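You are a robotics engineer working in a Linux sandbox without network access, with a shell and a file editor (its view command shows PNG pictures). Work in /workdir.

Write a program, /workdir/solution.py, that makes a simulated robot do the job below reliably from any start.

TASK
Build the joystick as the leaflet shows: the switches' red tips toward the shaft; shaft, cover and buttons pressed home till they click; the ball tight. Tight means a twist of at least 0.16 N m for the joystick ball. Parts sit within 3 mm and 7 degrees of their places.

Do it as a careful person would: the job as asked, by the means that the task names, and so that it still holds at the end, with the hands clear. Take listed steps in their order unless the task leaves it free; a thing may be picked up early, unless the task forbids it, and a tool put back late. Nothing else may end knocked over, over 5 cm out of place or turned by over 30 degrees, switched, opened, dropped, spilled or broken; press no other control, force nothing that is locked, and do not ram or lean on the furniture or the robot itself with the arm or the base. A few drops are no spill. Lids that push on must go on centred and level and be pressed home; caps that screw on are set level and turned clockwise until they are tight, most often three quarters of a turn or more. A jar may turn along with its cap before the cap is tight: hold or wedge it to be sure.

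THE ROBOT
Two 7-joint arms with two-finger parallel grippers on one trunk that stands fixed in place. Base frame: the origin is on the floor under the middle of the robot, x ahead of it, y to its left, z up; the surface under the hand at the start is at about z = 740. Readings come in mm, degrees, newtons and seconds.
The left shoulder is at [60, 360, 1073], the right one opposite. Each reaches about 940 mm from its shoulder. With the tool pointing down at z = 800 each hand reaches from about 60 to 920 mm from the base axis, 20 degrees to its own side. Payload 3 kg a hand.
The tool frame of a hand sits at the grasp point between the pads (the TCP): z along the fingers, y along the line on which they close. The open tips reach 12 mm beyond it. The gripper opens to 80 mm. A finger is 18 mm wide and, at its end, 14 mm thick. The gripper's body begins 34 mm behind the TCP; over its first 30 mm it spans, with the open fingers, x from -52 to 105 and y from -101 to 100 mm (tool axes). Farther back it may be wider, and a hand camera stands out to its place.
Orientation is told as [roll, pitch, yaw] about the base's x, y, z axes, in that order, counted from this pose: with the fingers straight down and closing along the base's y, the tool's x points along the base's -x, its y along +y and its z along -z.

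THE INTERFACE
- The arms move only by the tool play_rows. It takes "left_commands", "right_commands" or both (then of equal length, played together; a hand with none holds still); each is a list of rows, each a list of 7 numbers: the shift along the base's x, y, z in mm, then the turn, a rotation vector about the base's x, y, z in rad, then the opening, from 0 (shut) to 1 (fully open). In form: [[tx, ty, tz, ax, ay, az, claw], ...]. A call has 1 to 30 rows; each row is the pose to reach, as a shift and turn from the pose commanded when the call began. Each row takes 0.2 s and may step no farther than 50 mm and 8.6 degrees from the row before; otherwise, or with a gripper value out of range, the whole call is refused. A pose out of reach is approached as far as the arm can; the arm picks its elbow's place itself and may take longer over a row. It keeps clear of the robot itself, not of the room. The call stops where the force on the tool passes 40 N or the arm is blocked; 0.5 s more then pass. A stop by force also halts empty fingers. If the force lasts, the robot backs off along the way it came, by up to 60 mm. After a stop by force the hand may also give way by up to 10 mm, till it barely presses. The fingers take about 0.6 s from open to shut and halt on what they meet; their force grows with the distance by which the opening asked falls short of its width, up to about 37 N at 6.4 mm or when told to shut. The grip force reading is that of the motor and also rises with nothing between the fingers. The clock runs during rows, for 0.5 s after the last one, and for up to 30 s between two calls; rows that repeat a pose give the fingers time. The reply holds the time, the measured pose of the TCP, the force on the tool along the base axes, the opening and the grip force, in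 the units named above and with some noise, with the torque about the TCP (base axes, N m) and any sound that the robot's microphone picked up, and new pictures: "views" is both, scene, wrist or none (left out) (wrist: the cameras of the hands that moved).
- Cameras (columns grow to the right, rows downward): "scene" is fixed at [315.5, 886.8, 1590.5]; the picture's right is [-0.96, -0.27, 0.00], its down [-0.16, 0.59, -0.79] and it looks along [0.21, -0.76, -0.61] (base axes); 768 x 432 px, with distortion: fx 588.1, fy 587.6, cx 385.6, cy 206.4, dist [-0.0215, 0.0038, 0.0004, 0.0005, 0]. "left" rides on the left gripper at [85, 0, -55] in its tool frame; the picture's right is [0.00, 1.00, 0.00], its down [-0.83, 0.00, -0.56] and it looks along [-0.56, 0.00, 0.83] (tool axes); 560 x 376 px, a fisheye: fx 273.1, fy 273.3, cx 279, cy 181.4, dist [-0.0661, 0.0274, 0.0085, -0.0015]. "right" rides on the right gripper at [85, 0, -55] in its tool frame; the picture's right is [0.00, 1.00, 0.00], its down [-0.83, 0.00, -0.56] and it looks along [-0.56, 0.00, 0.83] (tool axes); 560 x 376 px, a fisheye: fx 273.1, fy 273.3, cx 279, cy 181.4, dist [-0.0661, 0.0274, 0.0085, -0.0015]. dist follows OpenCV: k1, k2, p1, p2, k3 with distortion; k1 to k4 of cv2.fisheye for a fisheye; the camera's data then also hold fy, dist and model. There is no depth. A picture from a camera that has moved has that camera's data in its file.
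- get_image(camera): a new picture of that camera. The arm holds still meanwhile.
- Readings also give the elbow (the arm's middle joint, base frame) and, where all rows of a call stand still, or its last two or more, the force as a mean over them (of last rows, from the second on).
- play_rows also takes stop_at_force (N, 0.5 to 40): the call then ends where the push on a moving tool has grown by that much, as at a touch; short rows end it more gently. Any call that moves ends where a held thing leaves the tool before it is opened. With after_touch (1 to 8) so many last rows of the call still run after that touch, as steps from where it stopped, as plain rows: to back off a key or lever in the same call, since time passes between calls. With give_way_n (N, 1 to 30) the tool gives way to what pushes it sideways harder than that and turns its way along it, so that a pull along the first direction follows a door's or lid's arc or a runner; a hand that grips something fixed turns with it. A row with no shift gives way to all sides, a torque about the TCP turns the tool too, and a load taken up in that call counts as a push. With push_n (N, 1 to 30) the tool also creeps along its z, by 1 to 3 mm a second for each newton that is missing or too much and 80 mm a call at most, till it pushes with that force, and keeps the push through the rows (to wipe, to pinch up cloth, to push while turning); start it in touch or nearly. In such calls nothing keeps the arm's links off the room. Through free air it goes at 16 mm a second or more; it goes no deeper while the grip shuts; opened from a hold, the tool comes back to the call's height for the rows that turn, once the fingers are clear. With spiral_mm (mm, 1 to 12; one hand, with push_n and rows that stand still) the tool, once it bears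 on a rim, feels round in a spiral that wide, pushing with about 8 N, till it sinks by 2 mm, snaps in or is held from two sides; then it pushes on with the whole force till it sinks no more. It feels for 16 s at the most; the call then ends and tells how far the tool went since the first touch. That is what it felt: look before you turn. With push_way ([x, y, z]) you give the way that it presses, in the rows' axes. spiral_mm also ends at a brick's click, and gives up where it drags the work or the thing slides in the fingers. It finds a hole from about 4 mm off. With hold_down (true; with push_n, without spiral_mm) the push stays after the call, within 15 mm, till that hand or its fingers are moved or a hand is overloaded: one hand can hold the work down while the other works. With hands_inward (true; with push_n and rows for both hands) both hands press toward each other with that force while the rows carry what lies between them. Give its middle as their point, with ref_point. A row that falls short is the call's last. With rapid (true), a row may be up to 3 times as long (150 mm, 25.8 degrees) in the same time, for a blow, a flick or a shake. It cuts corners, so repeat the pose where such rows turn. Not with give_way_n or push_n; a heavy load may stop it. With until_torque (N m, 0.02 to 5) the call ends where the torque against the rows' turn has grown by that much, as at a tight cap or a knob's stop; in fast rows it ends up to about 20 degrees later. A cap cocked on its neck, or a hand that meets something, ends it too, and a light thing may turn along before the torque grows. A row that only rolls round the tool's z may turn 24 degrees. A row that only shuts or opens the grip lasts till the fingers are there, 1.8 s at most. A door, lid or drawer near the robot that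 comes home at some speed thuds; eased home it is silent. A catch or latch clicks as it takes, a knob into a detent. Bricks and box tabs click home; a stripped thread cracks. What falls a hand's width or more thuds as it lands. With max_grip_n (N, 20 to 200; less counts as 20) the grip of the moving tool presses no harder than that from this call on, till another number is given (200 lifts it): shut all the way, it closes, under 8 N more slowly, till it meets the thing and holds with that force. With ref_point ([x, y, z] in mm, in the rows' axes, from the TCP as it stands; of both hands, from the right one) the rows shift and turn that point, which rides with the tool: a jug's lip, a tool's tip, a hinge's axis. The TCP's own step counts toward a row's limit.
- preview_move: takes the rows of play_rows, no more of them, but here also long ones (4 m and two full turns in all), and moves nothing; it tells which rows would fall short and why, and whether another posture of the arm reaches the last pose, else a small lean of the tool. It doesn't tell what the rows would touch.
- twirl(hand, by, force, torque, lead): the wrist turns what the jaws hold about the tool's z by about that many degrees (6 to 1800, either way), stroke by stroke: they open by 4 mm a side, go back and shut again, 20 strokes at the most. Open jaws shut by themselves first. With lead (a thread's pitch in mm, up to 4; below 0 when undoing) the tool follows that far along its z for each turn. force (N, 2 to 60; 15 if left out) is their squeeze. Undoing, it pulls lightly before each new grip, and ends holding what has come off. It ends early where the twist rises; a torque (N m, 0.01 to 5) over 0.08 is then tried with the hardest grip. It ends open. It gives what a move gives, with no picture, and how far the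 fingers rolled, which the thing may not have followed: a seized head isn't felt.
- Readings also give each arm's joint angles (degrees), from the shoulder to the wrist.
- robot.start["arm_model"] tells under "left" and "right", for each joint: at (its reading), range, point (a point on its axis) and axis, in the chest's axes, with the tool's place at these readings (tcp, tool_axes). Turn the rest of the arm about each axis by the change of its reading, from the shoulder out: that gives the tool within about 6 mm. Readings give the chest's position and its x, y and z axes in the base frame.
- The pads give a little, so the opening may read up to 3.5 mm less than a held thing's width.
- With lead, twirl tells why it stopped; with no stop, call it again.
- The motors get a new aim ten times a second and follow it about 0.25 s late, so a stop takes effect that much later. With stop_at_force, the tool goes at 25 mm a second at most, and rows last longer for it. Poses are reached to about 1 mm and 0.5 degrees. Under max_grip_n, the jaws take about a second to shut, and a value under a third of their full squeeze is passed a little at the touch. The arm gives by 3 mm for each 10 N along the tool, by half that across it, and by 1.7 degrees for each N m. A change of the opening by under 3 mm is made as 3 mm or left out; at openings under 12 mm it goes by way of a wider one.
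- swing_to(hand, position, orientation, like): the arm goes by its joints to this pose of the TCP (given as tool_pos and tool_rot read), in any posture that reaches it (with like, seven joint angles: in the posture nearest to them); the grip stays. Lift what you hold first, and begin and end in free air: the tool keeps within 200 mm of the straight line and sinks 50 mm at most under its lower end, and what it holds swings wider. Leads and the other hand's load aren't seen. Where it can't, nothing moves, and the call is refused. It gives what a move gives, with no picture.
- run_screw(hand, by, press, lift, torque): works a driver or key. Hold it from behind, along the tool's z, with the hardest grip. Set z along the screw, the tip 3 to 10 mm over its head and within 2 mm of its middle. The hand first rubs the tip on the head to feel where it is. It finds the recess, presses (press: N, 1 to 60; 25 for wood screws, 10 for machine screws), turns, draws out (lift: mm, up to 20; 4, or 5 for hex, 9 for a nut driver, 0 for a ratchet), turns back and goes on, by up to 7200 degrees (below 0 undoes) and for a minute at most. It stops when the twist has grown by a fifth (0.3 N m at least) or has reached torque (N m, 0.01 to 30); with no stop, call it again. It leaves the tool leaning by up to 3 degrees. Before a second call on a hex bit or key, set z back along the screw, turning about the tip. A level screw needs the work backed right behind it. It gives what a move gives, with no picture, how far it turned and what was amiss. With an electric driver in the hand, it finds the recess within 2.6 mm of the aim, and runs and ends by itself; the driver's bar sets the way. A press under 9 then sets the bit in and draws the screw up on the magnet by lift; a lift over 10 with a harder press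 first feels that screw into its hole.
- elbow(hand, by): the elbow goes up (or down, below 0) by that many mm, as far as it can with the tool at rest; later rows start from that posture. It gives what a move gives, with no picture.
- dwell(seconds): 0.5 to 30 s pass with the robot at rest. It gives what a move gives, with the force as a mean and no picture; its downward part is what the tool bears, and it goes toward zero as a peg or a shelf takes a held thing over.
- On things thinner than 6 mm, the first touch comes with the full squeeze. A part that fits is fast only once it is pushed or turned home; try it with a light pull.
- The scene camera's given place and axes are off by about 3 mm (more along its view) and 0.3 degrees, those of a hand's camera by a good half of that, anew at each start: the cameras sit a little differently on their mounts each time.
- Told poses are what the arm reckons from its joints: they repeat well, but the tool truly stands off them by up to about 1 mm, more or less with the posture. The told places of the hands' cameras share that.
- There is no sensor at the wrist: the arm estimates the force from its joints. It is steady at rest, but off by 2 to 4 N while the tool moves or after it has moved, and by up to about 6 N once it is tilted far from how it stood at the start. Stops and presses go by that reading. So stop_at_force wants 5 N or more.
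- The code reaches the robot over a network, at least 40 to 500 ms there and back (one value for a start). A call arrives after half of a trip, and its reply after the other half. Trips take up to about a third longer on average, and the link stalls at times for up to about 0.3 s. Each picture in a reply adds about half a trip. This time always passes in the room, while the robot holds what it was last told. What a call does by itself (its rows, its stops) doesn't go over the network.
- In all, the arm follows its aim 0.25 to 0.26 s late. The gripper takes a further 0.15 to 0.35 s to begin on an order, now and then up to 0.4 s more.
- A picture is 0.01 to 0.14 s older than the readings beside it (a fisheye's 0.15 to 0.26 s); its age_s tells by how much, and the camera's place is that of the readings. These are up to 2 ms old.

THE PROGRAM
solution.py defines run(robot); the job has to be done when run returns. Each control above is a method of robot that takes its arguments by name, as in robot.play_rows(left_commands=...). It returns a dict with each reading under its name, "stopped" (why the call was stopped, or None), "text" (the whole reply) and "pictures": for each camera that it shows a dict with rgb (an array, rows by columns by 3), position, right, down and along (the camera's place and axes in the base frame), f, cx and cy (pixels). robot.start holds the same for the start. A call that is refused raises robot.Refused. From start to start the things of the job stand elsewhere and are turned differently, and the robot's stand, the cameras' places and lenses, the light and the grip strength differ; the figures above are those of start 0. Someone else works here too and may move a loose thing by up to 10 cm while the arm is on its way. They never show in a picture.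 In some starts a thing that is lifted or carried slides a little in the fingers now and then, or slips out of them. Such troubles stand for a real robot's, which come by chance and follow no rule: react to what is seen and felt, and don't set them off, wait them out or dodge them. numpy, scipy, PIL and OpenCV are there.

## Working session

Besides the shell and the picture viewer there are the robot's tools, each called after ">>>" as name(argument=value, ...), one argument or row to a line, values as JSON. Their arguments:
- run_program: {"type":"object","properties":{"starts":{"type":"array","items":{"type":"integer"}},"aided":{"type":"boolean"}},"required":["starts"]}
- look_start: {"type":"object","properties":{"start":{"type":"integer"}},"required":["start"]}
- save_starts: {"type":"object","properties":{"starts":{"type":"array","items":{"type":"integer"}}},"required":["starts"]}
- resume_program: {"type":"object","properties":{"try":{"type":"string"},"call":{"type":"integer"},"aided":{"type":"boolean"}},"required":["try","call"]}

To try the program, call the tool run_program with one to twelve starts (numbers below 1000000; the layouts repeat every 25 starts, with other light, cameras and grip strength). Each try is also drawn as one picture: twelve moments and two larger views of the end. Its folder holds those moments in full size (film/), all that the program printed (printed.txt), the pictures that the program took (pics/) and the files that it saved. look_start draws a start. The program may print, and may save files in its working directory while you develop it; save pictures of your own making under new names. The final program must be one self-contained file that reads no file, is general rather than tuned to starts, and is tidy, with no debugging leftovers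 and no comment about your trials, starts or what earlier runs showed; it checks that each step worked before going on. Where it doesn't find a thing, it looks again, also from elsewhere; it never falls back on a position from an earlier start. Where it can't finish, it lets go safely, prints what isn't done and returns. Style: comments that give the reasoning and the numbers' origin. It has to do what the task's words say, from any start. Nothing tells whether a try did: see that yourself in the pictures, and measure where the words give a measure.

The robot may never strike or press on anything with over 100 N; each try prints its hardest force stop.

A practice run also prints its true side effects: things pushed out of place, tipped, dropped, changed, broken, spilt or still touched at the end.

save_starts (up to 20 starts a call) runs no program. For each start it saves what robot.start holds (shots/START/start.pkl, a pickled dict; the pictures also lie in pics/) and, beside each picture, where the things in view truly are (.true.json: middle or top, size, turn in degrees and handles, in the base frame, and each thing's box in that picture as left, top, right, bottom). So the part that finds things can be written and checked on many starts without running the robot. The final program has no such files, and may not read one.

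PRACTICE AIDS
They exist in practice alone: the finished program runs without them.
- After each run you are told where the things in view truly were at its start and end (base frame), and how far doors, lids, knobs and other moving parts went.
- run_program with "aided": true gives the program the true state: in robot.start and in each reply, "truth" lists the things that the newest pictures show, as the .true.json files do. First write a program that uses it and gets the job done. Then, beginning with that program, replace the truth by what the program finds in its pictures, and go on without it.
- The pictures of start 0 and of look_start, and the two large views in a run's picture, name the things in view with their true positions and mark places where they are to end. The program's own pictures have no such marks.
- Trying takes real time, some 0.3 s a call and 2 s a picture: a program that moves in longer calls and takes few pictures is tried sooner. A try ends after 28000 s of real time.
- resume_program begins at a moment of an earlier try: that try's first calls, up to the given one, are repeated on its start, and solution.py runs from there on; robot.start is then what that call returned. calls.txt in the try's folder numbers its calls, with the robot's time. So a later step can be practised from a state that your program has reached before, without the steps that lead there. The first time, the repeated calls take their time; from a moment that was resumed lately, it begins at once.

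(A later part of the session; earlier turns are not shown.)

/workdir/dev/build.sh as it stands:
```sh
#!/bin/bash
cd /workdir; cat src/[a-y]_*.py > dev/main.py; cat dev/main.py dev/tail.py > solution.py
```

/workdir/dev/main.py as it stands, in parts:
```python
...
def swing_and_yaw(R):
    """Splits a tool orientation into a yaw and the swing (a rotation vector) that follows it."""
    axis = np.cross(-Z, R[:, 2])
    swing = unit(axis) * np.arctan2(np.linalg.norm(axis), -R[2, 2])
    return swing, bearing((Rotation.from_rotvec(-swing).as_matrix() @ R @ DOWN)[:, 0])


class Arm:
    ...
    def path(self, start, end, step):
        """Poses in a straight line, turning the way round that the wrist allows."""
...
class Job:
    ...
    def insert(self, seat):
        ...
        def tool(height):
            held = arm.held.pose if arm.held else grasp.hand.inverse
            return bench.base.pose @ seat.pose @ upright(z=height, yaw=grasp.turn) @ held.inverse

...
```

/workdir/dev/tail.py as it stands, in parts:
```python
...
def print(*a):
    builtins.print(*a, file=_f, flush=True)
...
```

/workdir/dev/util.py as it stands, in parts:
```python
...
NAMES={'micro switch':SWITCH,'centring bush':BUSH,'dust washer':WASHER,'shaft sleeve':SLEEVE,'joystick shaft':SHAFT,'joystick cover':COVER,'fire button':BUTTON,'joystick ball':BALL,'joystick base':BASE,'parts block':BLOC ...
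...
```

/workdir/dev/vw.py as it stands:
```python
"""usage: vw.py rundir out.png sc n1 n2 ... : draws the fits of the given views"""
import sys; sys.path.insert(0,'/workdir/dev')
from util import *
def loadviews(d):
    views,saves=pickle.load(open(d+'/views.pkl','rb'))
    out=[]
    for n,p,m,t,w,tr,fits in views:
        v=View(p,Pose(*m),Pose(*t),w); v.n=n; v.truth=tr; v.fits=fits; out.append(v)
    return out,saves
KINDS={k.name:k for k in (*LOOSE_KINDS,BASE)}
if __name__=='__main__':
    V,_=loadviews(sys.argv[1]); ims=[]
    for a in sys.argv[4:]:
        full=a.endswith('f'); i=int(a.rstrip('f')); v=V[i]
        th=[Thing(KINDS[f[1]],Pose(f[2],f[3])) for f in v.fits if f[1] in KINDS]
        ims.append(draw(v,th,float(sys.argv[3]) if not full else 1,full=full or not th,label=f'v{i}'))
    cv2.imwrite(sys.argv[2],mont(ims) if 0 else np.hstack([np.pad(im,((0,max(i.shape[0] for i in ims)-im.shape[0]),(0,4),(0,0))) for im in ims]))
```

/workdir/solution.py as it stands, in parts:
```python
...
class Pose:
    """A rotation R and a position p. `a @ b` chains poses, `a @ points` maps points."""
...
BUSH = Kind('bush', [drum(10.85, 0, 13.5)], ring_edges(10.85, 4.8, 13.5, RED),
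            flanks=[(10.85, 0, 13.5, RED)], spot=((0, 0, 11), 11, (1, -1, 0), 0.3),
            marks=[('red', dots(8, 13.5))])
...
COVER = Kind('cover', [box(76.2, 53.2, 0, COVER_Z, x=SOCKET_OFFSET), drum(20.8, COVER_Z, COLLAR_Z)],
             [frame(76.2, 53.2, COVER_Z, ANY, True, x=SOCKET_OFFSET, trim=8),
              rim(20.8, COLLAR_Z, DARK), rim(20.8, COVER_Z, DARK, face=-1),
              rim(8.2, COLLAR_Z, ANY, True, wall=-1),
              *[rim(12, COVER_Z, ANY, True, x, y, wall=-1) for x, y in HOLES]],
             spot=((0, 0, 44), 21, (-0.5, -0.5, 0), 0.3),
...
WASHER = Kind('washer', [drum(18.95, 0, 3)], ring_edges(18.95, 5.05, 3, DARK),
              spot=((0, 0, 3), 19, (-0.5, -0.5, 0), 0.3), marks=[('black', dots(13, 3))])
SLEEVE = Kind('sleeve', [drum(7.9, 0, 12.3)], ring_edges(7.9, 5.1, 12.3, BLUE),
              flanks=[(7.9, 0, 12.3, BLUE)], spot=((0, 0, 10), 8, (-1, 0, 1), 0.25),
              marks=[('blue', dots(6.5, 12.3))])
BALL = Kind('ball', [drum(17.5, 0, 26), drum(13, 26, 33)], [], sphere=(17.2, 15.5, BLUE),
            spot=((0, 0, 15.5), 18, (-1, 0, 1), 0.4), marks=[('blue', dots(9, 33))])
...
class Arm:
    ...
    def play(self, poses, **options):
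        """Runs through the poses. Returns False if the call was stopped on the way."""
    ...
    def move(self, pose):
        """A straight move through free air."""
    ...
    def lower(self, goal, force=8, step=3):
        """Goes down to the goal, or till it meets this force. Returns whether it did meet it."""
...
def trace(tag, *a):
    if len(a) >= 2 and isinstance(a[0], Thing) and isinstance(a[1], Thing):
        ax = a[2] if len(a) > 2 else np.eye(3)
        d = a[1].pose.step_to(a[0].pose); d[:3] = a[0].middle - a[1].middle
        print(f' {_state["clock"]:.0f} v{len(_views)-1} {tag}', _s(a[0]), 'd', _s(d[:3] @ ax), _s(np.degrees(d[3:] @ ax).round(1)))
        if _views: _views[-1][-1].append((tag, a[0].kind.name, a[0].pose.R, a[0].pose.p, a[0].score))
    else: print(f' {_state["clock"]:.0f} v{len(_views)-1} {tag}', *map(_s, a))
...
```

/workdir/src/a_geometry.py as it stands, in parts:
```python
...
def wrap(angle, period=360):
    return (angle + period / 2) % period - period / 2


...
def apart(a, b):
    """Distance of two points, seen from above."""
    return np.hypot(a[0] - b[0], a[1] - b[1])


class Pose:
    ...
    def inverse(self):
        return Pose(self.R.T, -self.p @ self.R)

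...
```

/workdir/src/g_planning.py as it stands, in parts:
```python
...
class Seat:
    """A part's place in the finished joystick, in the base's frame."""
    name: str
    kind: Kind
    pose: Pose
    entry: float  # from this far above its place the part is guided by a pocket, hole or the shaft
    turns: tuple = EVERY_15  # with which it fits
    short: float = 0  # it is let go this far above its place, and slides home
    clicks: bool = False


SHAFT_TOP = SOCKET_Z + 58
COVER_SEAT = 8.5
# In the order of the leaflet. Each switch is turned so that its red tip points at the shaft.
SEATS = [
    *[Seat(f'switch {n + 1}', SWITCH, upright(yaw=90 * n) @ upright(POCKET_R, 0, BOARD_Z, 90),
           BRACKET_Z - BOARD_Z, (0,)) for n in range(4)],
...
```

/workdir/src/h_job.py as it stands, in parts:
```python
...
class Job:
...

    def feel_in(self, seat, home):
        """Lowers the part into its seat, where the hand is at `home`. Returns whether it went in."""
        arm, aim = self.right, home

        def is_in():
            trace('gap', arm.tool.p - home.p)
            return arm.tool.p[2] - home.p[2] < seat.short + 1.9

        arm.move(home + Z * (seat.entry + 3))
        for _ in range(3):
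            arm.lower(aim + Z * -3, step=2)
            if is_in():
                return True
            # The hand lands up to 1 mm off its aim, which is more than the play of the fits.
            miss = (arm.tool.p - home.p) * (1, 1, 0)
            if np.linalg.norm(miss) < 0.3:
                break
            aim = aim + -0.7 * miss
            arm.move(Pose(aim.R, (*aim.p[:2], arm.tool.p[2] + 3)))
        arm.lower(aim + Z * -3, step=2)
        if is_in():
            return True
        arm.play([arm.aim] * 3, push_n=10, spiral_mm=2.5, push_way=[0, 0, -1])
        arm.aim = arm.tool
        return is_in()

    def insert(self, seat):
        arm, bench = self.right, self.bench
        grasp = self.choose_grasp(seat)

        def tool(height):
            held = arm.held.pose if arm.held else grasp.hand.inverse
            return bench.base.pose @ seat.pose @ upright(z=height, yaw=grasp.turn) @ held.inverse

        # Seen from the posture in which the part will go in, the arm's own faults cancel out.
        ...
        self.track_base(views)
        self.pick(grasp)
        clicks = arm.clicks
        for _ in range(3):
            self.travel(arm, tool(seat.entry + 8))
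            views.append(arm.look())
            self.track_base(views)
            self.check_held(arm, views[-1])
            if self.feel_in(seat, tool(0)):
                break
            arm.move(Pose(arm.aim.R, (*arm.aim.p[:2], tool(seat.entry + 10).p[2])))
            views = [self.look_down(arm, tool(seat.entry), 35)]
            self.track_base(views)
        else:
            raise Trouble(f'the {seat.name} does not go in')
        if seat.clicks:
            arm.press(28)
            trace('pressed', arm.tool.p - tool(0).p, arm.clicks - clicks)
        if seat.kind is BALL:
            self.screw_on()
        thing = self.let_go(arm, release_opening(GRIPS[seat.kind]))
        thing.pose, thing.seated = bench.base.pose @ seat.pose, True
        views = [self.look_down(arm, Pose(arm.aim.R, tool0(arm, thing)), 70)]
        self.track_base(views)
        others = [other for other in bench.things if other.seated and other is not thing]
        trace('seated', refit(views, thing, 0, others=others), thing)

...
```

View /workdir/m.png

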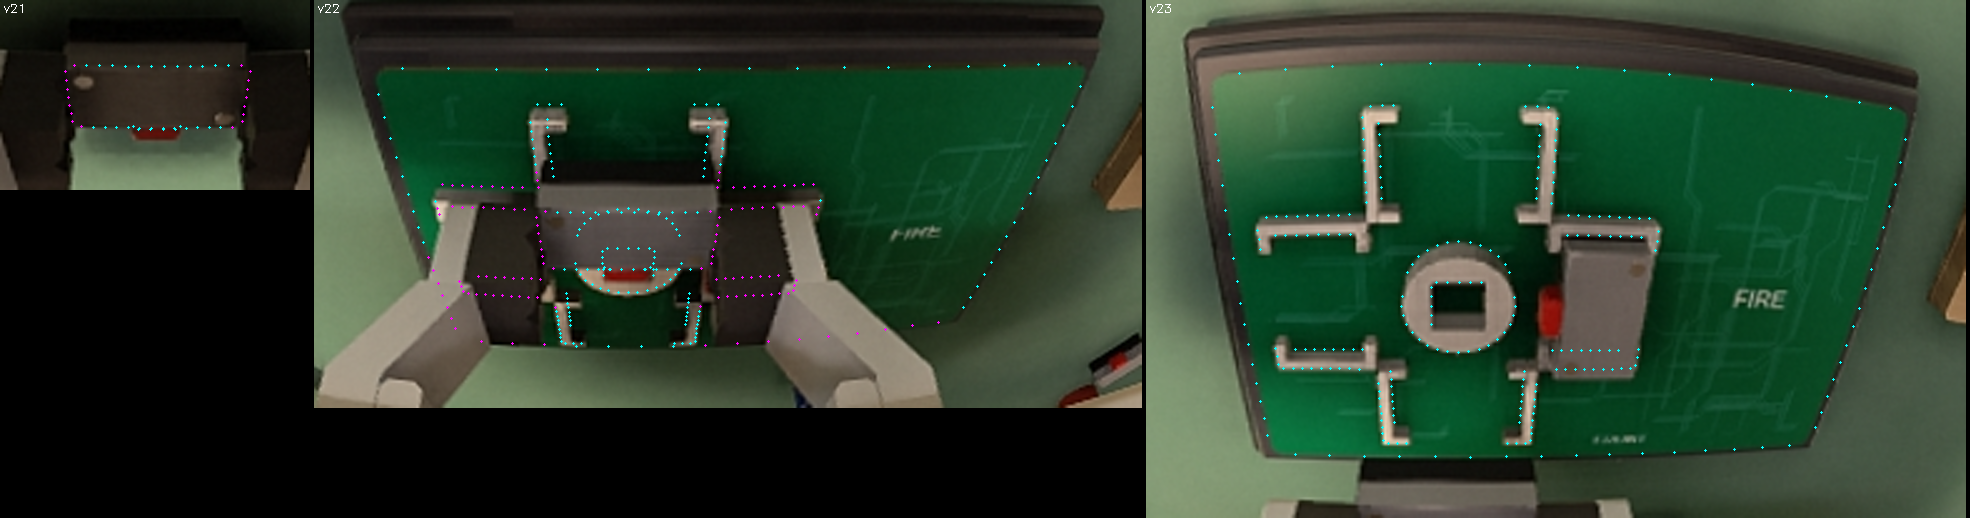

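```bash
cd /workdir; cat > /tmp/a.py <<'EOF'
import sys; sys.path.insert(0,'/workdir/dev')
from vw import *
V,_=loadviews('runs/020_start1')
for i in (14,15,16,17,20,21,22,24,26):
    v=V[i]; print(i,v.n,v.tool.p)
    for t in v.truth or []:
        if t['name'].startswith('micro') and apart(t['centre'],v.tool.p)<40 or t['name']=='joystick base': print('   ',{k:x for k,x in t.items() if k not in('box','handles','boxes')}, np.round(v.tool.inverse@np.array(t['centre']),2))
EOF
python /tmp/a.py | cut -c1-260
```

```text
14 43 [ 756.4 -389.2  787.3]
    {'name': 'micro switch', 'centre': [754.0, -389.0, 745.0], 'size': [28.0, 19.0, 11.0], 'yaw': 109.0, 'tilt': 0, 'foot_top_z': [740.0, 751.0]} [ 2.12  1.06 42.3 ]
    {'name': 'joystick base', 'centre': [630.0, -230.0, 750.0], 'size': [152.0, 106.0, 21.0], 'yaw': -90.0, 'tilt': 0, 'foot_top_z': [740.0, 761.0]} [ 65.94 192.33  37.08]
15 46 [ 755.9 -389.7  758.3]
    {'name': 'micro switch', 'centre': [754.0, -390.0, 745.0], 'size': [28.0, 19.0, 11.0], 'yaw': 109.0, 'tilt': 0, 'foot_top_z': [740.0, 751.0]} [ 1.91  0.37 13.3 ]
    {'name': 'joystick base', 'centre': [630.0, -230.0, 750.0], 'size': [152.0, 106.0, 21.0], 'yaw': -90.0, 'tilt': 0, 'foot_top_z': [740.0, 761.0]} [ 65.38 192.58   7.85]
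16 50 [ 630.6 -233.   784.9]
    {'name': 'micro switch', 'centre': [631.0, -230.0, 772.0], 'size': [28.0, 19.0, 11.0], 'yaw': 0.0, 'tilt': 0, 'foot_top_z': [767.0, 778.0]} [ 2.98  0.42 12.9 ]
    {'name': 'joystick base', 'centre': [630.0, -230.0, 750.0], 'size': [152.0, 106.0, 21.0], 'yaw': -90.0, 'tilt': 0, 'foot_top_z': [740.0, 761.0]} [ 2.94 -0.54 34.91]
17 56 [ 629.6 -278.4  842.6]
    {'name': 'joystick base', 'centre': [630.0, -230.0, 750.0], 'size': [152.0, 106.0, 21.0], 'yaw': -90.0, 'tilt': 0, 'foot_top_z': [740.0, 761.0]} [48.88  0.32 92.35]
20 65 [ 458.3 -179.3  788. ]
    {'name': 'micro switch', 'centre': [458.0, -178.0, 745.0], 'size': [28.0, 19.0, 11.0], 'yaw': 8.0, 'tilt': 0, 'foot_top_z': [740.0, 751.0]} [-1.25  0.27 43.  ]
    {'name': 'joystick base', 'centre': [630.0, -230.0, 750.0], 'size': [152.0, 106.0, 21.0], 'yaw': -90.0, 'tilt': 0, 'foot_top_z': [740.0, 761.0]} [  73.88 -162.97   38.44]
21 68 [ 458.8 -179.3  758. ]
    {'name': 'micro switch', 'centre': [459.0, -177.0, 746.0], 'size': [28.0, 19.0, 11.0], 'yaw': 8.0, 'tilt': 0, 'foot_top_z': [740.0, 751.0]} [-2.25 -0.47 12.  ]
    {'name': 'joystick base', 'centre': [630.0, -230.0, 750.0], 'size': [152.0, 106.0, 21.0], 'yaw': -90.0, 'tilt': 0, 'foot_top_z': [740.0, 761.0]} [  73.75 -162.58    8.57]
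22 72 [ 656.9 -206.   785.1]
    {'name': 'micro switch', 'centre': [630.0, -231.0, 760.0], 'size': [28.0, 19.0, 11.0], 'yaw': 0.0, 'tilt': 0, 'foot_top_z': [755.0, 766.0]} [-26.9   25.05  25.05]
    {'name': 'micro switch', 'centre': [655.0, -206.0, 770.0], 'size': [28.0, 19.0, 11.0], 'yaw': 90.0, 'tilt': 0, 'foot_top_z': [765.0, 776.0]} [-1.93  0.   15.1 ]
    {'name': 'joystick base', 'centre': [630.0, -230.0, 750.0], 'size': [152.0, 106.0, 21.0], 'yaw': -90.0, 'tilt': 0, 'foot_top_z': [740.0, 761.0]} [-26.92  24.05  35.05]
24 83 [ 656.1 -207.5  784.6]
    {'name': 'micro switch', 'centre': [630.0, -233.0, 760.0], 'size': [28.0, 19.0, 11.0], 'yaw': 0.0, 'tilt': 0, 'foot_top_z': [755.0, 766.0]} [-26.14  25.54  24.51]
    {'name': 'micro switch', 'centre': [655.0, -207.0, 770.0], 'size': [28.0, 19.0, 11.0], 'yaw': 90.0, 'tilt': 0, 'foot_top_z': [764.0, 776.0]} [-1.1  -0.45 14.6 ]
    {'name': 'joystick base', 'centre': [629.0, -232.0, 750.0], 'size': [152.0, 106.0, 21.0], 'yaw': -90.0, 'tilt': 0, 'foot_top_z': [740.0, 761.0]} [-27.14  24.57  34.51]
26 96 [ 655.3 -209.8  785.1]
    {'name': 'micro switch', 'centre': [629.0, -235.0, 760.0], 'size': [28.0, 19.0, 11.0], 'yaw': 0.0, 'tilt': 0, 'foot_top_z': [755.0, 766.0]} [-26.52  24.97  25.1 ]
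    {'name': 'micro switch', 'centre': [654.0, -210.0, 770.0], 'size': [28.0, 19.0, 11.0], 'yaw': 91.0, 'tilt': 0, 'foot_top_z': [765.0, 776.0]} [-1.3   0.19 15.1 ]
    {'name': 'joystick base', 'centre': [629.0, -234.0, 750.0], 'size': [152.0, 106.0, 21.0], 'yaw': -90.0, 'tilt': 0, 'foot_top_z': [740.0, 761.0]} [-26.51  23.97  35.1 ]
```

```bash
cd /workdir; ls -l --time-style=full-iso runs/013_*/log.pkl | awk '{print $7,$9}'; python - <<'EOF'
import re
p='/workdir/src/h_job.py'; s=open(p).read()
a=s.index('    def feel_in(self'); b=s.index('    def insert(self')
s=s[:a]+'''    def feel_in(self, seat, home):
        """Lowers the part into its seat, where the hand is at `home`. Returns whether it went in."""
        arm, aim, rim = self.right, home, seat.rim

        def touch(pose, rise):
            if rise:
                arm.move(Pose(pose.R, (*arm.aim.p[:2], arm.tool.p[2] + rise)))
            arm.move(Pose(pose.R, (*pose.p[:2], arm.aim.p[2])))
            arm.lower(pose + Z * -3, step=2)
            trace('gap', arm.tool.p - home.p)
            return arm.tool.p[2] - home.p[2]

        for attempt in range(4):
            if touch(aim, 6 * bool(attempt)) < rim - 1.7:
                return True
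            # The hand lands up to 1 mm off its aim, which is more than the play of the fits.
            aim = aim + -0.7 * (arm.tool.p - home.p) * (1, 1, 0)
            if attempt == 0 and seat.rim < 10:
                # A part that has slid in the fingers stops high even in its seat. A touch that
                # is surely on the rim tells the one from the other.
                rim = touch(home + 3 * home.R[:, 1], seat.rim + 2.5)
        arm.play([arm.aim] * 3, push_n=10, spiral_mm=2.5, push_way=[0, 0, -1])
        arm.aim = arm.tool
        arm.lower(arm.aim + Z * (home.p[2] - 3 - arm.aim.p[2]), step=2)
        trace('gap', arm.tool.p - home.p)
        return arm.tool.p[2] - home.p[2] < rim - 1.7

'''+s[b:]
s=s.replace("""            if self.feel_in(seat, tool(0)):
                break
""","""            if seat.kind is BALL:
                arm.lower(tool(-3), step=2)
                trace('gap', arm.tool.p - tool(0).p)
                break
            if self.feel_in(seat, tool(0)):
                break
""")
open(p,'w').write(s)
p='/workdir/src/g_planning.py'; s=open(p).read()
s=s.replace('''    clicks: bool = False

''','''    clicks: bool = False

    @property
    def rim(self):
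        """The lowest ledge on which the part can catch: on the shaft, the thread's shoulder."""
        return self.entry - 9 * (self.kind in (BUSH, WASHER, SLEEVE)) if self.kind is not COVER else 6.5

''')
open(p,'w').write(s)
p='/workdir/src/h_job.py'; s=open(p).read()
s=s.replace("if attempt == 0 and seat.rim < 10:","if attempt == 0 and seat.entry < 10:")
open(p,'w').write(s)
EOF
dev/build.sh; python -c "import ast;ast.parse(open('solution.py').read())"
```

```text
05:18:37.778019865 runs/013_start10/log.pkl
05:18:59.207259693 runs/013_start13/log.pkl
05:19:20.338021660 runs/013_start14/log.pkl
05:18:30.058019539 runs/013_start15/log.pkl
05:19:22.690021759 runs/013_start20/log.pkl
05:19:08.374021155 runs/013_start23/log.pkl
05:18:38.230695739 runs/013_start3/log.pkl
05:18:59.831041469 runs/013_start5/log.pkl
05:18:36.342019804 runs/013_start7/log.pkl
05:18:58.786020751 runs/013_start9/log.pkl
```

>>> run_program(
  starts=[1,26],
  aided=true,
)

```text
start 1: the program ran to its end; ended at 1082 s after 478 calls; force stops 0; side effects: none; picture: runs/021_start1/film.png
truly, at the start (base frame, mm): micro switch middle [497.0, -432.0, 745.0], turned -42.0 degrees; micro switch middle [754.0, -389.0, 745.0], turned 109.0 degrees; micro switch middle [547.0, -528.0, 745.0], turned -7.0 degrees; micro switch middle [458.0, -178.0, 745.0], turned 8.0 degrees; centring bush middle [450.0, -436.0, 747.0], turned -112.0 degrees; dust washer middle [634.0, -423.0, 752.0], turned -97.0 degrees; shaft sleeve middle [531.0, -270.0, 746.0], turned 155.0 degrees; joystick shaft middle [641.0, -360.0, 777.0], turned -97.0 degrees; joystick cover middle [724.0, -32.0, 763.0], turned 25.0 degrees; fire button middle [516.0, -72.0, 754.0], turned 101.0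 degrees; fire button middle [584.0, 98.0, 754.0], turned -107.0 degrees; joystick ball middle [472.0, -302.0, 756.0], turned 70.0 degrees; joystick base middle [630.0, -230.0, 750.0], turned -90.0 degrees; blue adapter middle [600.0, 175.0, 748.0], turned -98.0 degrees; white kit box right front ear middle [510.0, 252.0, 741.0], turned to -0.0 degrees (shut 90.0, open 0.0); screw tin middle [695.0, 175.0, 750.0], turned -70.0 degrees
truly, at the end (base frame, mm): micro switch middle [632.0, -182.0, 760.0], turned 176.0 degrees; micro switch middle [629.0, -233.0, 760.0], turned -4.0 degrees; micro switch middle [605.0, -205.0, 760.0], turned -94.0 degrees; micro switch middle [656.0, -209.0, 760.0], turned 86.0 degrees; centring bush middle [631.0, -207.0, 773.0], turned -102.0 degrees; dust washer middle [630.0, -207.0, 796.0], turned 16.0 degrees; shaft sleeve middle [631.0, -207.0, 804.0], turned 151.0 degrees; joystick shaft middle [631.0, -207.0, 788.0], turned -4.0 degrees; joystick cover middle [629.0, -231.0, 772.0], turned -94.0 degrees; fire button middle [646.0, -274.0, 781.0], turned 67.0 degrees; fire button middle [605.0, -271.0, 782.0], turned -142.0 degrees; joystick ball middle [631.0, -207.0, 827.0], turned 67.0 degrees; white kit box inner wall middle [463.0, 360.0, 741.0], turned to 0.0 degrees (shut 90.0, open 0.0); white kit box wall top middle [487.0, 360.0, 741.0], turned to -0.0 degrees (shut 90.0, open 0.0); white kit box front wall middle [512.0, 360.0, 741.0], turned to -0.0 degrees (shut 90.0, open 0.0); white kit box left front ear middle [510.0, 468.0, 741.0], turned to -0.0 degrees (shut 90.0, open 0.0)
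truly, parts that move: white kit box right front ear turns from 90 (shut) to 0 (open) degrees: -0 at the start, -0 to -0 on the way, -0 at the end; white kit box inner wall turns from 90 (shut) to 0 (open) degrees: 0 at the start, 0 to 0 on the way, 0 at the end; white kit box wall top turns from 90 (shut) to 0 (open) degrees: -0 at the start, -0 to -0 on the way, -0 at the end; white kit box front wall turns from 90 (shut) to 0 (open) degrees: -0 at the start, -0 to -0 on the way, -0 at the end; white kit box left front ear turns from 90 (shut) to 0 (open) degrees: -0 at the start, -0 to -0 on the way, -0 at the end; white kit box right side turns from 90 (shut) to 0 (open) degrees: 0 at the start, 0 to 0 on the way, 0 at the end; white kit box right back ear turns from 90 (shut) to 0 (open) degrees: 0 at the start, 0 to 0 on the way, 0 at the end
The joystick is built.
clock 1081 real 1689 cpu 114

start 26: the program ran to its end; ended at 888 s after 398 calls; force stops 0; side effects: none; picture: runs/021_start26/film.png
truly, at the start (base frame, mm): micro switch middle [496.0, -432.0, 745.0], turned -42.0 degrees; micro switch middle [754.0, -390.0, 745.0], turned 109.0 degrees; micro switch middle [547.0, -528.0, 745.0], turned -7.0 degrees; micro switch middle [458.0, -178.0, 745.0], turned 8.0 degrees; centring bush middle [450.0, -436.0, 747.0], turned -112.0 degrees; dust washer middle [633.0, -423.0, 752.0], turned -97.0 degrees; shaft sleeve middle [531.0, -270.0, 746.0], turned 155.0 degrees; joystick shaft middle [641.0, -361.0, 777.0], turned -97.0 degrees; joystick cover middle [724.0, -32.0, 763.0], turned 25.0 degrees; fire button middle [516.0, -72.0, 754.0], turned 101.0 degrees; fire button middle [584.0, 98.0, 754.0], turned -107.0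 degrees; joystick ball middle [472.0, -302.0, 756.0], turned 70.0 degrees; parts block middle [637.0, -392.0, 745.0], turned -97.0 degrees; blue adapter middle [600.0, 175.0, 748.0], turned -98.0 degrees; joystick base middle [630.0, -230.0, 750.0], turned -90.0 degrees; screw tin middle [695.0, 175.0, 750.0], turned -70.0 degrees
truly, at the end (base frame, mm): micro switch middle [633.0, -183.0, 760.0], turned 175.0 degrees; micro switch middle [629.0, -234.0, 760.0], turned -5.0 degrees; micro switch middle [606.0, -207.0, 760.0], turned -95.0 degrees; micro switch middle [657.0, -211.0, 760.0], turned 85.0 degrees; centring bush middle [631.0, -209.0, 773.0], turned -42.0 degrees; dust washer middle [631.0, -208.0, 796.0], turned 16.0 degrees; shaft sleeve middle [631.0, -208.0, 804.0], turned 151.0 degrees; joystick shaft middle [631.0, -209.0, 788.0], turned -4.0 degrees; joystick cover middle [629.0, -232.0, 772.0], turned -95.0 degrees; fire button middle [646.0, -276.0, 781.0], turned 70.0 degrees; fire button middle [605.0, -272.0, 781.0], turned -140.0 degrees; joystick ball middle [631.0, -209.0, 828.0], turned 68.0 degrees; white kit box inner wall middle [463.0, 360.0, 741.0], turned to 0.0 degrees (shut 90.0, open 0.0); white kit box wall top middle [488.0, 360.0, 741.0], turned to -0.0 degrees (shut 90.0, open 0.0); white kit box front wall middle [513.0, 360.0, 741.0], turned to -0.0 degrees (shut 90.0, open 0.0); white kit box left front ear middle [510.0, 468.0, 741.0], turned to -0.0 degrees (shut 90.0, open 0.0)
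truly, parts that move: white kit box inner wall turns from 90 (shut) to 0 (open) degrees: 0 at the start, 0 to 0 on the way, 0 at the end; white kit box wall top turns from 90 (shut) to 0 (open) degrees: -0 at the start, -0 to -0 on the way, -0 at the end; white kit box front wall turns from 90 (shut) to 0 (open) degrees: -0 at the start, -0 to -0 on the way, -0 at the end; white kit box left front ear turns from 90 (shut) to 0 (open) degrees: -0 at the start, -0 to -0 on the way, -0 at the end; white kit box right side turns from 90 (shut) to 0 (open) degrees: 0 at the start, 0 to 0 on the way, 0 at the end; white kit box right back ear turns from 90 (shut) to 0 (open) degrees: 0 at the start, 0 to 0 on the way, 0 at the end; white kit box right front ear turns from 90 (shut) to 0 (open) degrees: -0 at the start, -0 to -0 on the way, -0 at the end
The joystick is built.
clock 888 real 1404 cpu 61
```

```bash
cd /workdir; cat runs/021_start1/log.txt | grep -v ' again \| base base\| base cover' | cut -c1-170
```

```text
== switch 1 #33 t=84
 108 v15 held switch(756.4,-389.0,741.4 y109.8 t0.8 s0.71) d [0.74, -0.05, 1.19] [-0.0, 0.7, 0.2]
 114 v16 held switch(631.2,-232.8,768.3 y-1.1 t0.6 s0.82) d [0.69, 0.31, 0.72] [-0.0, 0.4, -1.1]
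 118 v16 gap [0.05, 0.0, 2.7]
 122 v16 gap [3.35, -0.2, 3.9]
 126 v16 gap [-0.05, 0.4, 0.2]
 131 v17 seated switch(630.9,-233.9,755.2 y0.4 t0.0 s0.90) d [0.5, -0.68, 0.0] [0.0, 0.0, 0.5]
== switch 2 #62 t=131
 155 v21 held switch(458.2,-179.0,741.4 y7.4 t1.2 s0.13) d [0.53, -0.12, 1.19] [-0.0, -1.1, 0.3]
 161 v22 held switch(655.9,-206.2,767.4 y90.5 t1.0 s0.69) d [0.88, 0.0, 0.94] [-0.0, 0.9, 0.4]
 165 v22 gap [0.4, -0.14, -0.2]
 170 v23 seated switch(657.0,-206.4,755.2 y90.1 t0.0 s0.85) d [-0.21, -0.31, 0.0] [0.0, 0.0, 0.0]
== switch 3 #85 t=170
 196 v27 held switch(496.2,-432.2,741.1 y-42.0 t1.1 s0.72) d [0.36, -0.12, 0.91] [-0.0, -1.0, 0.4]
   #100 play_rows stopped in row 6 (right hand): the held thing left the tool; the commanded pose is now the measured one
switch 3: the right arm was stopped: stopped in row 6 (right hand): the held thing left the tool; the commanded pose is now the measured one
 268 v38 held switch(513.6,-400.1,741.5 y-60.9 t1.5 s0.75) d [0.52, -0.04, 1.37] [-0.0, -1.6, 0.1]
 275 v39 held switch(630.1,-180.5,768.4 y-179.4 t1.0 s0.68) d [0.67, 0.07, 1.41] [-0.0, -1.3, 0.5]
 278 v39 gap [0.05, 0.16, -0.4]
 282 v40 seated switch(631.1,-180.1,755.2 y179.7 t0.0 s0.79) d [0.55, -0.19, 0.0] [0.0, 0.0, -0.2]
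== switch 4 #139 t=282
 315 v44 held switch(548.0,-530.5,741.5 y-6.5 t1.4 s0.92) d [0.15, 0.26, 1.21] [-0.1, -1.5, -0.1]
   #155 play_rows stopped in row 4 (right hand): the held thing left the tool; the commanded pose is now the measured one
switch 4: the right arm was stopped: stopped in row 4 (right hand): the held thing left the tool; the commanded pose is now the measured one
 400 v55 held switch(548.3,-530.3,741.4 y-6.3 t1.1 s0.68) d [0.32, 0.33, 1.15] [0.0, -1.3, -1.2]
   #190 play_rows stopped in row 10 (right hand): the held thing left the tool; the commanded pose is now the measured one
switch 4: the right arm was stopped: stopped in row 10 (right hand): the held thing left the tool; the commanded pose is now the measured one
 482 v66 held switch(550.7,-462.6,741.0 y46.0 t0.7 s0.11) d [0.61, 0.07, 0.78] [-0.0, -0.7, 0.4]
 492 v67 held switch(603.4,-205.8,767.9 y-90.2 t1.1 s0.91) d [-0.25, 0.15, 0.56] [-0.0, -1.2, -0.0]
 495 v67 gap [0.09, 0.27, 2.8]
 499 v67 gap [0.19, -3.13, 3.7]
 503 v67 gap [0.19, -0.33, 2.9]
 507 v67 gap [-0.81, 0.17, -0.3]
 511 v68 seated switch(603.4,-205.4,755.2 y-89.7 t0.2 s0.83) d [-0.01, 0.5, 0.0] [0.0, 0.0, 0.3]
== shaft #241 t=511
 533 v72 held shaft(641.9,-361.2,751.4 y-97.1 t0.2 s0.88) d [0.42, 0.12, 0.24] [0.1, 0.2, -0.0]
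 540 v73 held shaft(631.3,-207.9,775.5 y0.1 t0.4 s0.67) d [-1.9, -0.14, -0.42] [-0.0, -0.4, 0.0]
 544 v73 gap [-0.03, 0.6, 2.41]
   #260 play_rows stopped in row 16 (right hand): the force on the tool changed by as much as was asked; the commanded pose now lies on the row's line, as far along as  h
 548 v73 pressed [-0.43, 0.8, 1.11] 1
 553 v74 seated shaft(630.6,-206.3,761.0 y-90.1 t1.7 s0.95) d [0.06, -0.09, 0.0] [0.0, 0.0, 0.0]
== bush #265 t=553
 574 v78 held bush(452.6,-435.7,740.3 y-0.0 t2.3 s0.61) d [1.98, 0.17, 0.1] [-0.0, -2.3, -0.0]
 581 v79 held bush(633.5,-205.7,826.7 y15.2 t2.5 s0.73) d [2.58, -0.24, -0.28] [0.0, -2.2, 0.0]
 586 v79 gap [0.1, 0.24, 43.61]
 594 v79 gap [-0.6, -0.16, 2.21]
 599 v80 seated bush(630.7,-206.7,765.2 y-90.0 t8.7 s0.62) d [-0.07, -0.25, 0.0] [0.0, 0.0, 0.0]
== cover #293 t=599
 622 v84 held cover(702.6,-43.1,741.0 y24.8 t0.3 s0.80) d [0.34, 0.04, 0.77] [-0.0, -0.0, 0.0]
 630 v85 held cover(631.5,-206.8,794.2 y-90.1 t0.3 s0.87) d [-0.1, 0.31, 0.57] [0.2, -0.1, 0.0]
 638 v85 gap [-0.5, 0.65, 1.68]
   #313 play_rows stopped in row 15 (right hand): the force on the tool changed by as much as was asked; the commanded pose now lies on the row's line, as far along as  h
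 641 v85 pressed [-0.5, 0.25, 0.28] 1
 646 v86 seated cover(630.7,-205.0,748.6 y-90.0 t8.7 s0.23) d [-0.14, 1.46, 0.0] [0.0, 0.0, -0.0]
== button 1 #317 t=646
 668 v90 held button(518.0,-72.3,741.3 y-0.0 t1.8 s0.80) d [0.87, 0.18, 1.06] [0.0, -1.8, -0.0]
 676 v91 held button(654.3,-277.1,792.7 y-29.8 t2.2 s0.66) d [1.22, -0.03, 0.84] [-0.1, -2.1, -0.0]
 680 v91 gap [-0.1, 0.08, 17.98]
 684 v91 gap [-0.1, 0.08, 18.18]
 688 v91 gap [0.6, 0.58, 18.28]
 692 v91 gap [-0.0, -0.62, 17.98]
   #346 play_rows stopped in row 3 (right hand): it sank and bears again, or is held from two sides; the commanded pose is now the measured one heard: snap
 700 v91 gap [-1.9, 3.58, 1.08]
 703 v91 pressed [-1.9, 3.58, 1.08] 1
 707 v92 seated button(653.5,-275.0,766.2 y-90.0 t8.7 s0.27) d [0.43, 1.29, 0.0] [0.0, 0.0, 0.0]
== button 2 #352 t=707
 730 v96 held button(585.2,97.7,741.6 y-0.0 t1.5 s0.54) d [0.36, 0.05, 1.42] [0.0, -1.5, -0.0]
 739 v97 held button(610.4,-277.2,793.1 y-29.7 t2.1 s0.63) d [1.05, -0.09, 0.89] [0.0, -2.1, -0.0]
 743 v97 gap [-0.02, -0.23, 18.08]
 747 v97 gap [-0.22, -0.53, 18.18]
 751 v97 gap [-0.22, 0.37, 18.18]
 755 v97 gap [0.78, 0.57, 17.98]
   #383 play_rows stopped in row 3 (right hand): it sank and bears again, or is held from two sides; the commanded pose is now the measured one
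 764 v97 gap [3.88, 0.57, 10.88]
 768 v97 pressed [4.18, 0.67, 10.38] 0
 772 v98 seated button(609.7,-275.5,766.2 y-90.0 t8.7 s0.26) d [1.25, 0.74, 0.0] [0.0, 0.0, 0.0]
== washer #389 t=772
 791 v102 held washer(634.0,-424.3,752.1 y-97.1 t1.1 s0.60) d [0.25, -0.32, 0.93] [-0.0, -1.1, -0.0]
 798 v103 held washer(630.5,-205.8,826.9 y14.8 t0.4 s0.76) d [0.9, -0.04, 0.29] [-0.2, 0.4, 0.0]
 803 v103 gap [0.39, 0.02, 14.46]
 807 v103 gap [0.09, 0.22, 14.66]
 811 v103 gap [-0.61, -0.48, 14.26]
 815 v103 gap [0.19, 0.12, 14.86]
   #418 play_rows stopped in row 3 (right hand): it sank and bears again, or is held from two sides; the commanded pose is now the measured one
 822 v103 gap [-1.41, -0.58, 1.46]
 826 v104 seated washer(630.0,-207.6,795.1 y-90.0 t8.7 s0.71) d [-0.77, -1.14, 0.0] [0.0, 0.0, 0.0]
== sleeve #423 t=826
 847 v108 held sleeve(532.7,-270.4,740.8 y-0.0 t1.8 s0.69) d [0.82, -0.02, 0.62] [-0.0, -1.8, -0.0]
 853 v109 held sleeve(631.7,-206.6,826.5 y-0.1 t1.7 s0.76) d [0.64, 0.23, 0.89] [-0.1, -1.7, 0.0]
 859 v109 gap [-0.09, -0.45, -0.02]
 864 v110 seated sleeve(631.1,-206.4,798.0 y-90.0 t8.7 s0.58) d [0.27, 0.0, 0.0] [0.0, 0.0, 0.0]
== ball #449 t=864
 885 v114 held ball(473.3,-302.0,742.0 y-0.0 t0.0 s0.54) d [0.18, 0.24, 1.79] [0.0, -0.0, -0.0]
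 892 v115 held ball(629.4,-206.3,828.4 y0.0 t0.1 s0.54) d [-1.33, -0.11, 2.07] [-0.0, 0.0, 0.0]
 894 v115 gap [-0.46, -0.52, 0.91]
   #469 twirl  fingers rolled: 720.0 strokes: 6
   #470 twirl  fingers rolled: 720.0 strokes: 6
   #471 twirl  fingers rolled: 720.0 strokes: 6
   #472 twirl the twist at the wrist rose to the torque asked for fingers rolled: 1.0 strokes: 2
 1078 v116 seated ball(631.5,-206.1,816.8 y-90.0 t8.7 s0.32) d [0.66, 0.37, 0.0] [0.0, 0.0, 0.0]
The joystick is built.
clock 1081 real 1689 cpu 114
```

View /workdir/runs/021_start1/film.png

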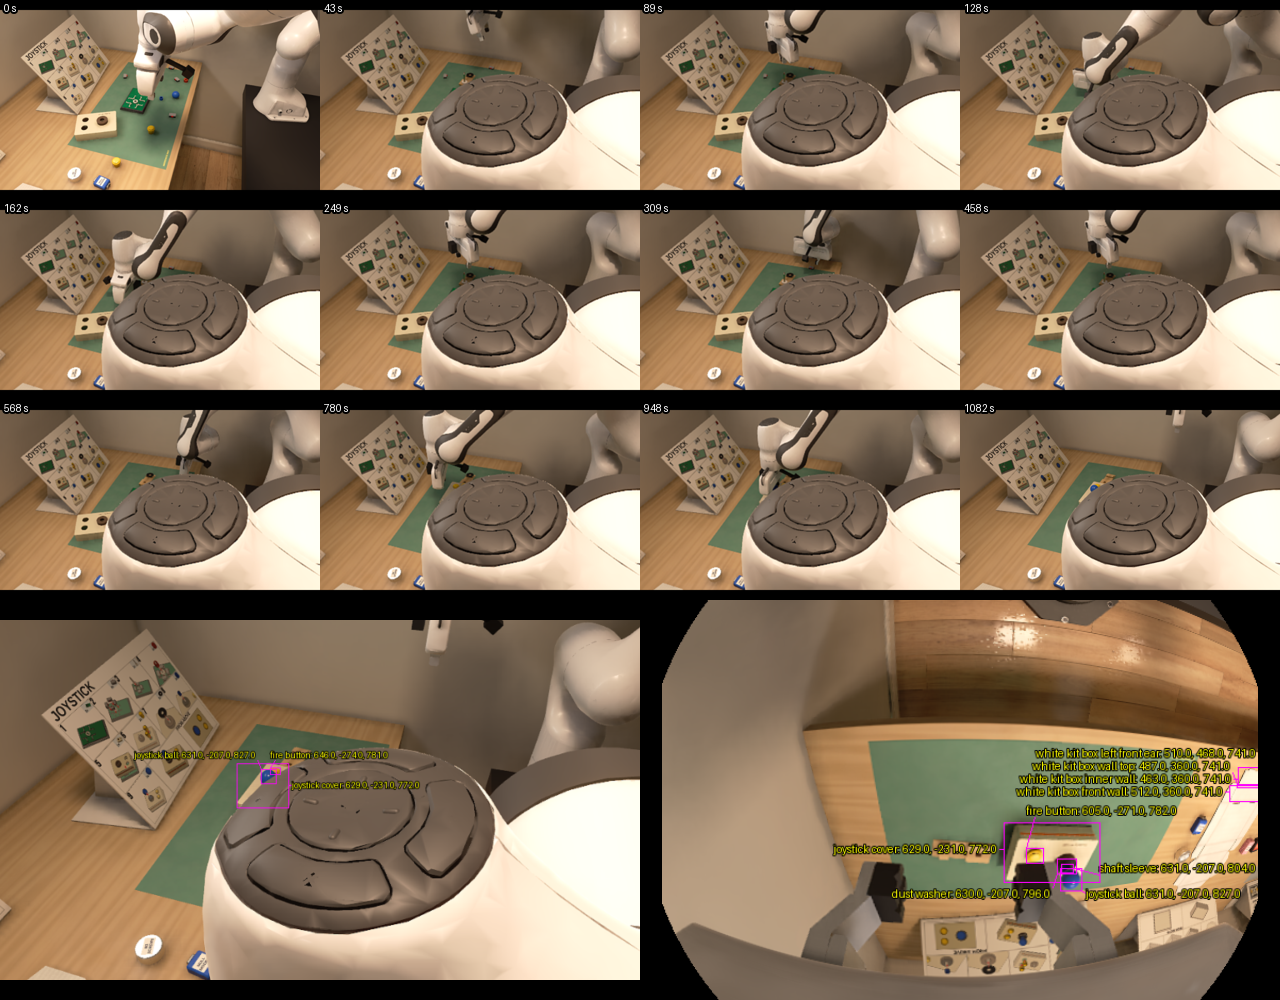

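```bash
cd /workdir; cat runs/021_start26/log.txt | grep -v ' again \| base base\| base cover\| seated ' | cut -c1-130 | sed 's/play_rows stopped in row//; s/(right hand)//' | awk '!/held .*\(/' | tr '\n' '|' | sed 's/|==/\n==/g; s/ v[0-9]* / /g' | cut -c1-600; grep -n "^9[7-9] \|^100 \|^15[3-5] \|^18[89] \|^190 " runs/021_start1/calls.log | cut -c1-130
```

```text
== switch 1 #33 t=82| 116 gap [-0.12, 0.07, -0.3]
== switch 2 #56 t=120| 154 gap [0.23, 0.04, -0.2]
== switch 3 #78 t=158| 194 gap [-0.28, 0.81, 0.3]
== switch 4 #100 t=199|   #117  6 : the held thing left the tool; the commanded pose is now the measured one|switch 4: the right arm was stopped: stopped in row 6 : the held thing left the tool; the commanded pose is now the me| 316 gap [0.01, -0.42, -0.2]
== shaft #159 t=320| 350 gap [0.47, 0.66, 2.3]|   #179  16 : the force on the tool changed by as much as was asked; the commanded pose now li| 354 pressed [-0.13, 0.56, 1.3] 1
== bush #183 t=358| 395 gap [0.3, 0.14, 1.64]
== cover #208 t=400| 438 gap [-0.01, 0.45, 2.26]|   #228  13 : the force on the tool changed by as much as was asked; the commanded pose now li| 441 pressed [-0.11, 0.75, 0.96] 1
== button 1 #232 t=446| 479 gap [0.29, -0.04, 19.15]| 483 gap [0.19, -0.34, 19.25]| 487 gap [-0.41, -0.14, 19.15]| 491 gap [-0.01, 0.66, 18.85]| 510 gap [-0.51, 0.56, 15.95]|   #264 play_rows  heard: snap| 516 pressed [-1.01, 0.86, -0.75] 1
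== button 2 #270 t=522| 555 gap [0.37, 0.23, 18.16]| 559 gap [0.47, 0.23, 18.66]| 562 gap [-0.13, -0.47, 18.96]| 566 gap [-0.33, -0.97, 19.06]|   #299  3 : it sank and bears again, or is held from two sides; the commanded pose is now the| 572 gap [0.97, 1.83, 2.36]| 576 pressed [1.57, 1.53, -0.44] 1
== washer #306 t=582| 612 gap [0.09, 0.01, 21.0]| 616 gap [0.29, 0.11, 21.2]| 620 gap [-0.31, -0.59, 20.5]| 624 gap [0.59, 0.71, 22.0]|   #336  3 : it sank and bears again, or is held from two sides; the commanded pose is now the| 629 gap [-1.01, 0.11, 8.1]
== sleeve #341 t=634| 664 gap [0.32, 0.2, 19.05]| 669 gap [-0.28, -0.2, 7.45]
== ball #369 t=673| 702 gap [-0.41, -0.37, 9.74]|   #390 twirl  fingers rolled: 720.0 strokes: 6|   #391 twirl  fingers rolled: 720.0 strokes: 6|   #392 twirl  fingers rolled: 720.0 strokes: 6|   #393 twirl the twist at the wrist rose to the torque asked for fingers rolled: 2.0 strokes: 2|The joystick is built.|clock 888 real 1404 cpu 61|
70:97 play_rows r 195.9 [496.0, -432.2, 757.5] [0.0, -0.1, 47.6] 26.7 [-0.9, -0.5, 0.3] [0.09, -0.18, -0.12] E [268.0, -347.0, 132
71:99 play_rows r 197.9 [496.0, -432.5, 795.7] [0.2, 0.2, 47.6] 26.7 [0.2, -1.7, -1.3] [0.36, -0.02, -0.15] E [236.0, -344.0, 1347
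72:100 play_rows r 199.7 [526.6, -375.5, 795.2] [-0.1, 0.3, 16.2] 0.0 [-0.9, -1.6, 0.5] [0.19, -0.24, -0.12] E [243.9, -303.0, 133
109:153 play_rows r 314.9 [547.7, -530.1, 757.8] [0.2, 0.1, -96.5] 26.7 [1.1, -1.3, -0.7] [0.34, 0.22, -0.15] E [290.0, -397.1, 13
110:155 play_rows r 316.9 [547.3, -530.0, 795.3] [0.0, -0.1, -96.5] 0.0 [0.3, -2.0, -0.8] [0.23, -0.03, -0.03] E [267.1, -390.1, 1
133:189 play_rows r 402.1 [547.7, -529.9, 795.4] [-0.1, 0.2, -95.1] 26.7 [-0.1, -0.7, 0.1] [0.23, 0.01, -0.08] E [266.9, -389.9, 1
134:190 play_rows r 404.6 [560.7, -454.6, 795.8] [-0.1, -0.4, -31.3] 0.0 [-1.2, -0.4, 0.4] [0.13, -0.11, -0.02] E [260.0, -391.0, 
```

```bash
cd /workdir; cat > dev/slides.py <<'EOF'
"""true pose of the held part in the tool frame at each in-hand view"""
import sys; sys.path.insert(0,'/workdir/dev')
from vw import *
for d in sys.argv[1:]:
    V,_=loadviews(d); print(d); last=None
    for i,v in enumerate(V):
        for f in v.fits:
            if f[0]=='held':
                c=Pose(f[2],f[3])@KINDS[f[1]].middle
                ts=[t for t in v.truth or [] if t['name'] in NAMES and NAMES[t['name']].name==f[1] and np.linalg.norm(np.array(t['centre'])-c)<25]
                for t in ts[:1]:
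                    q=v.tool.inverse@np.array(t['centre'])
                    s=f"v{i} {f[1]} {q.round(0).tolist()} t{t['tilt']} y{wrap(t['yaw']-swing_and_yaw(v.tool.R)[1]):.0f}"
                    print(s if last!=f[1] else ' -> '+s, end='' if last!=f[1] else '\n'); last=f[1] if last!=f[1] else None
    print()
EOF
python dev/slides.py runs/021_start1 runs/021_start26
```

```text
runs/021_start1
v15 switch [2.0, 1.0, 11.0] t0 y89 -> v16 switch [2.0, 0.0, 13.0] t0 y90
v21 switch [-2.0, -0.0, 11.0] t0 y-89 -> v22 switch [-2.0, -0.0, 11.0] t0 y-89
v27 switch [-1.0, -1.0, 13.0] t0 y-90 -> v38 switch [-1.0, -0.0, 12.0] t0 y-90
v39 switch [-1.0, -0.0, 12.0] t0 y-90 -> v44 switch [3.0, -0.0, 12.0] t0 y91
v55 switch [2.0, -0.0, 12.0] t0 y90 -> v66 switch [3.0, 0.0, 12.0] t0 y90
v67 switch [3.0, 0.0, 13.0] t0 y90v72 shaft [1.0, 0.0, 6.0] t0 y-97 -> v73 shaft [1.0, -0.0, 7.0] t0 y-96
v78 bush [0.0, -0.0, 12.0] t0 y-112 -> v79 bush [0.0, 0.0, 12.0] t0 y-112
v84 cover [-24.0, 1.0, 28.0] t0 y0 -> v85 cover [-23.0, -0.0, 28.0] t0 y0
v90 button [1.0, 0.0, 19.0] t0 y101 -> v91 button [1.0, -0.0, 18.0] t0 y101
v96 button [1.0, 0.0, 19.0] t0 y-107 -> v97 button [0.0, 0.0, 19.0] t0 y-107
v102 washer [0.0, 0.0, 9.0] t1 y-96 -> v103 washer [-0.0, -0.0, 9.0] t1 y-93
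v108 sleeve [1.0, 0.0, 12.0] t1 y155 -> v109 sleeve [1.0, -0.0, 11.0] t1 y155
v114 ball [1.0, 0.0, 3.0] t0 y70 -> v115 ball [1.0, 0.0, 3.0] t1 y70

runs/021_start26
v15 switch [2.0, -1.0, 12.0] t0 y89 -> v16 switch [1.0, 0.0, 12.0] t0 y89
v21 switch [-0.0, 0.0, 13.0] t0 y-90 -> v22 switch [-2.0, 1.0, 13.0] t0 y-90
v27 switch [-1.0, 0.0, 12.0] t0 y-90 -> v28 switch [-3.0, -0.0, 12.0] t1 y-90
v33 switch [1.0, -0.0, 12.0] t0 y90 -> v44 switch [-2.0, 1.0, 12.0] t0 y-90
v45 switch [-2.0, -2.0, 12.0] t0 y-90v50 shaft [0.0, -2.0, 6.0] t0 y-97 -> v51 shaft [2.0, 0.0, 7.0] t0 y-97
v56 bush [0.0, -1.0, 12.0] t0 y-112 -> v57 bush [1.0, -0.0, 12.0] t0 y-112
v62 cover [-24.0, -1.0, 28.0] t0 y-0 -> v63 cover [-25.0, -0.0, 27.0] t0 y-0
v68 button [0.0, -1.0, 18.0] t0 y101 -> v69 button [0.0, -2.0, 18.0] t0 y101
v74 button [-1.0, -1.0, 18.0] t0 y-107 -> v75 button [-0.0, -1.0, 18.0] t0 y-107
v80 washer [1.0, -1.0, 9.0] t0 y-96 -> v81 washer [2.0, 0.0, 9.0] t1 y-96
v86 sleeve [1.0, -1.0, 11.0] t0 y155 -> v87 sleeve [1.0, -1.0, 11.0] t0 y155
v92 ball [1.0, -0.0, 1.0] t1 y70 -> v93 ball [1.0, -1.0, 2.0] t0 y70
```

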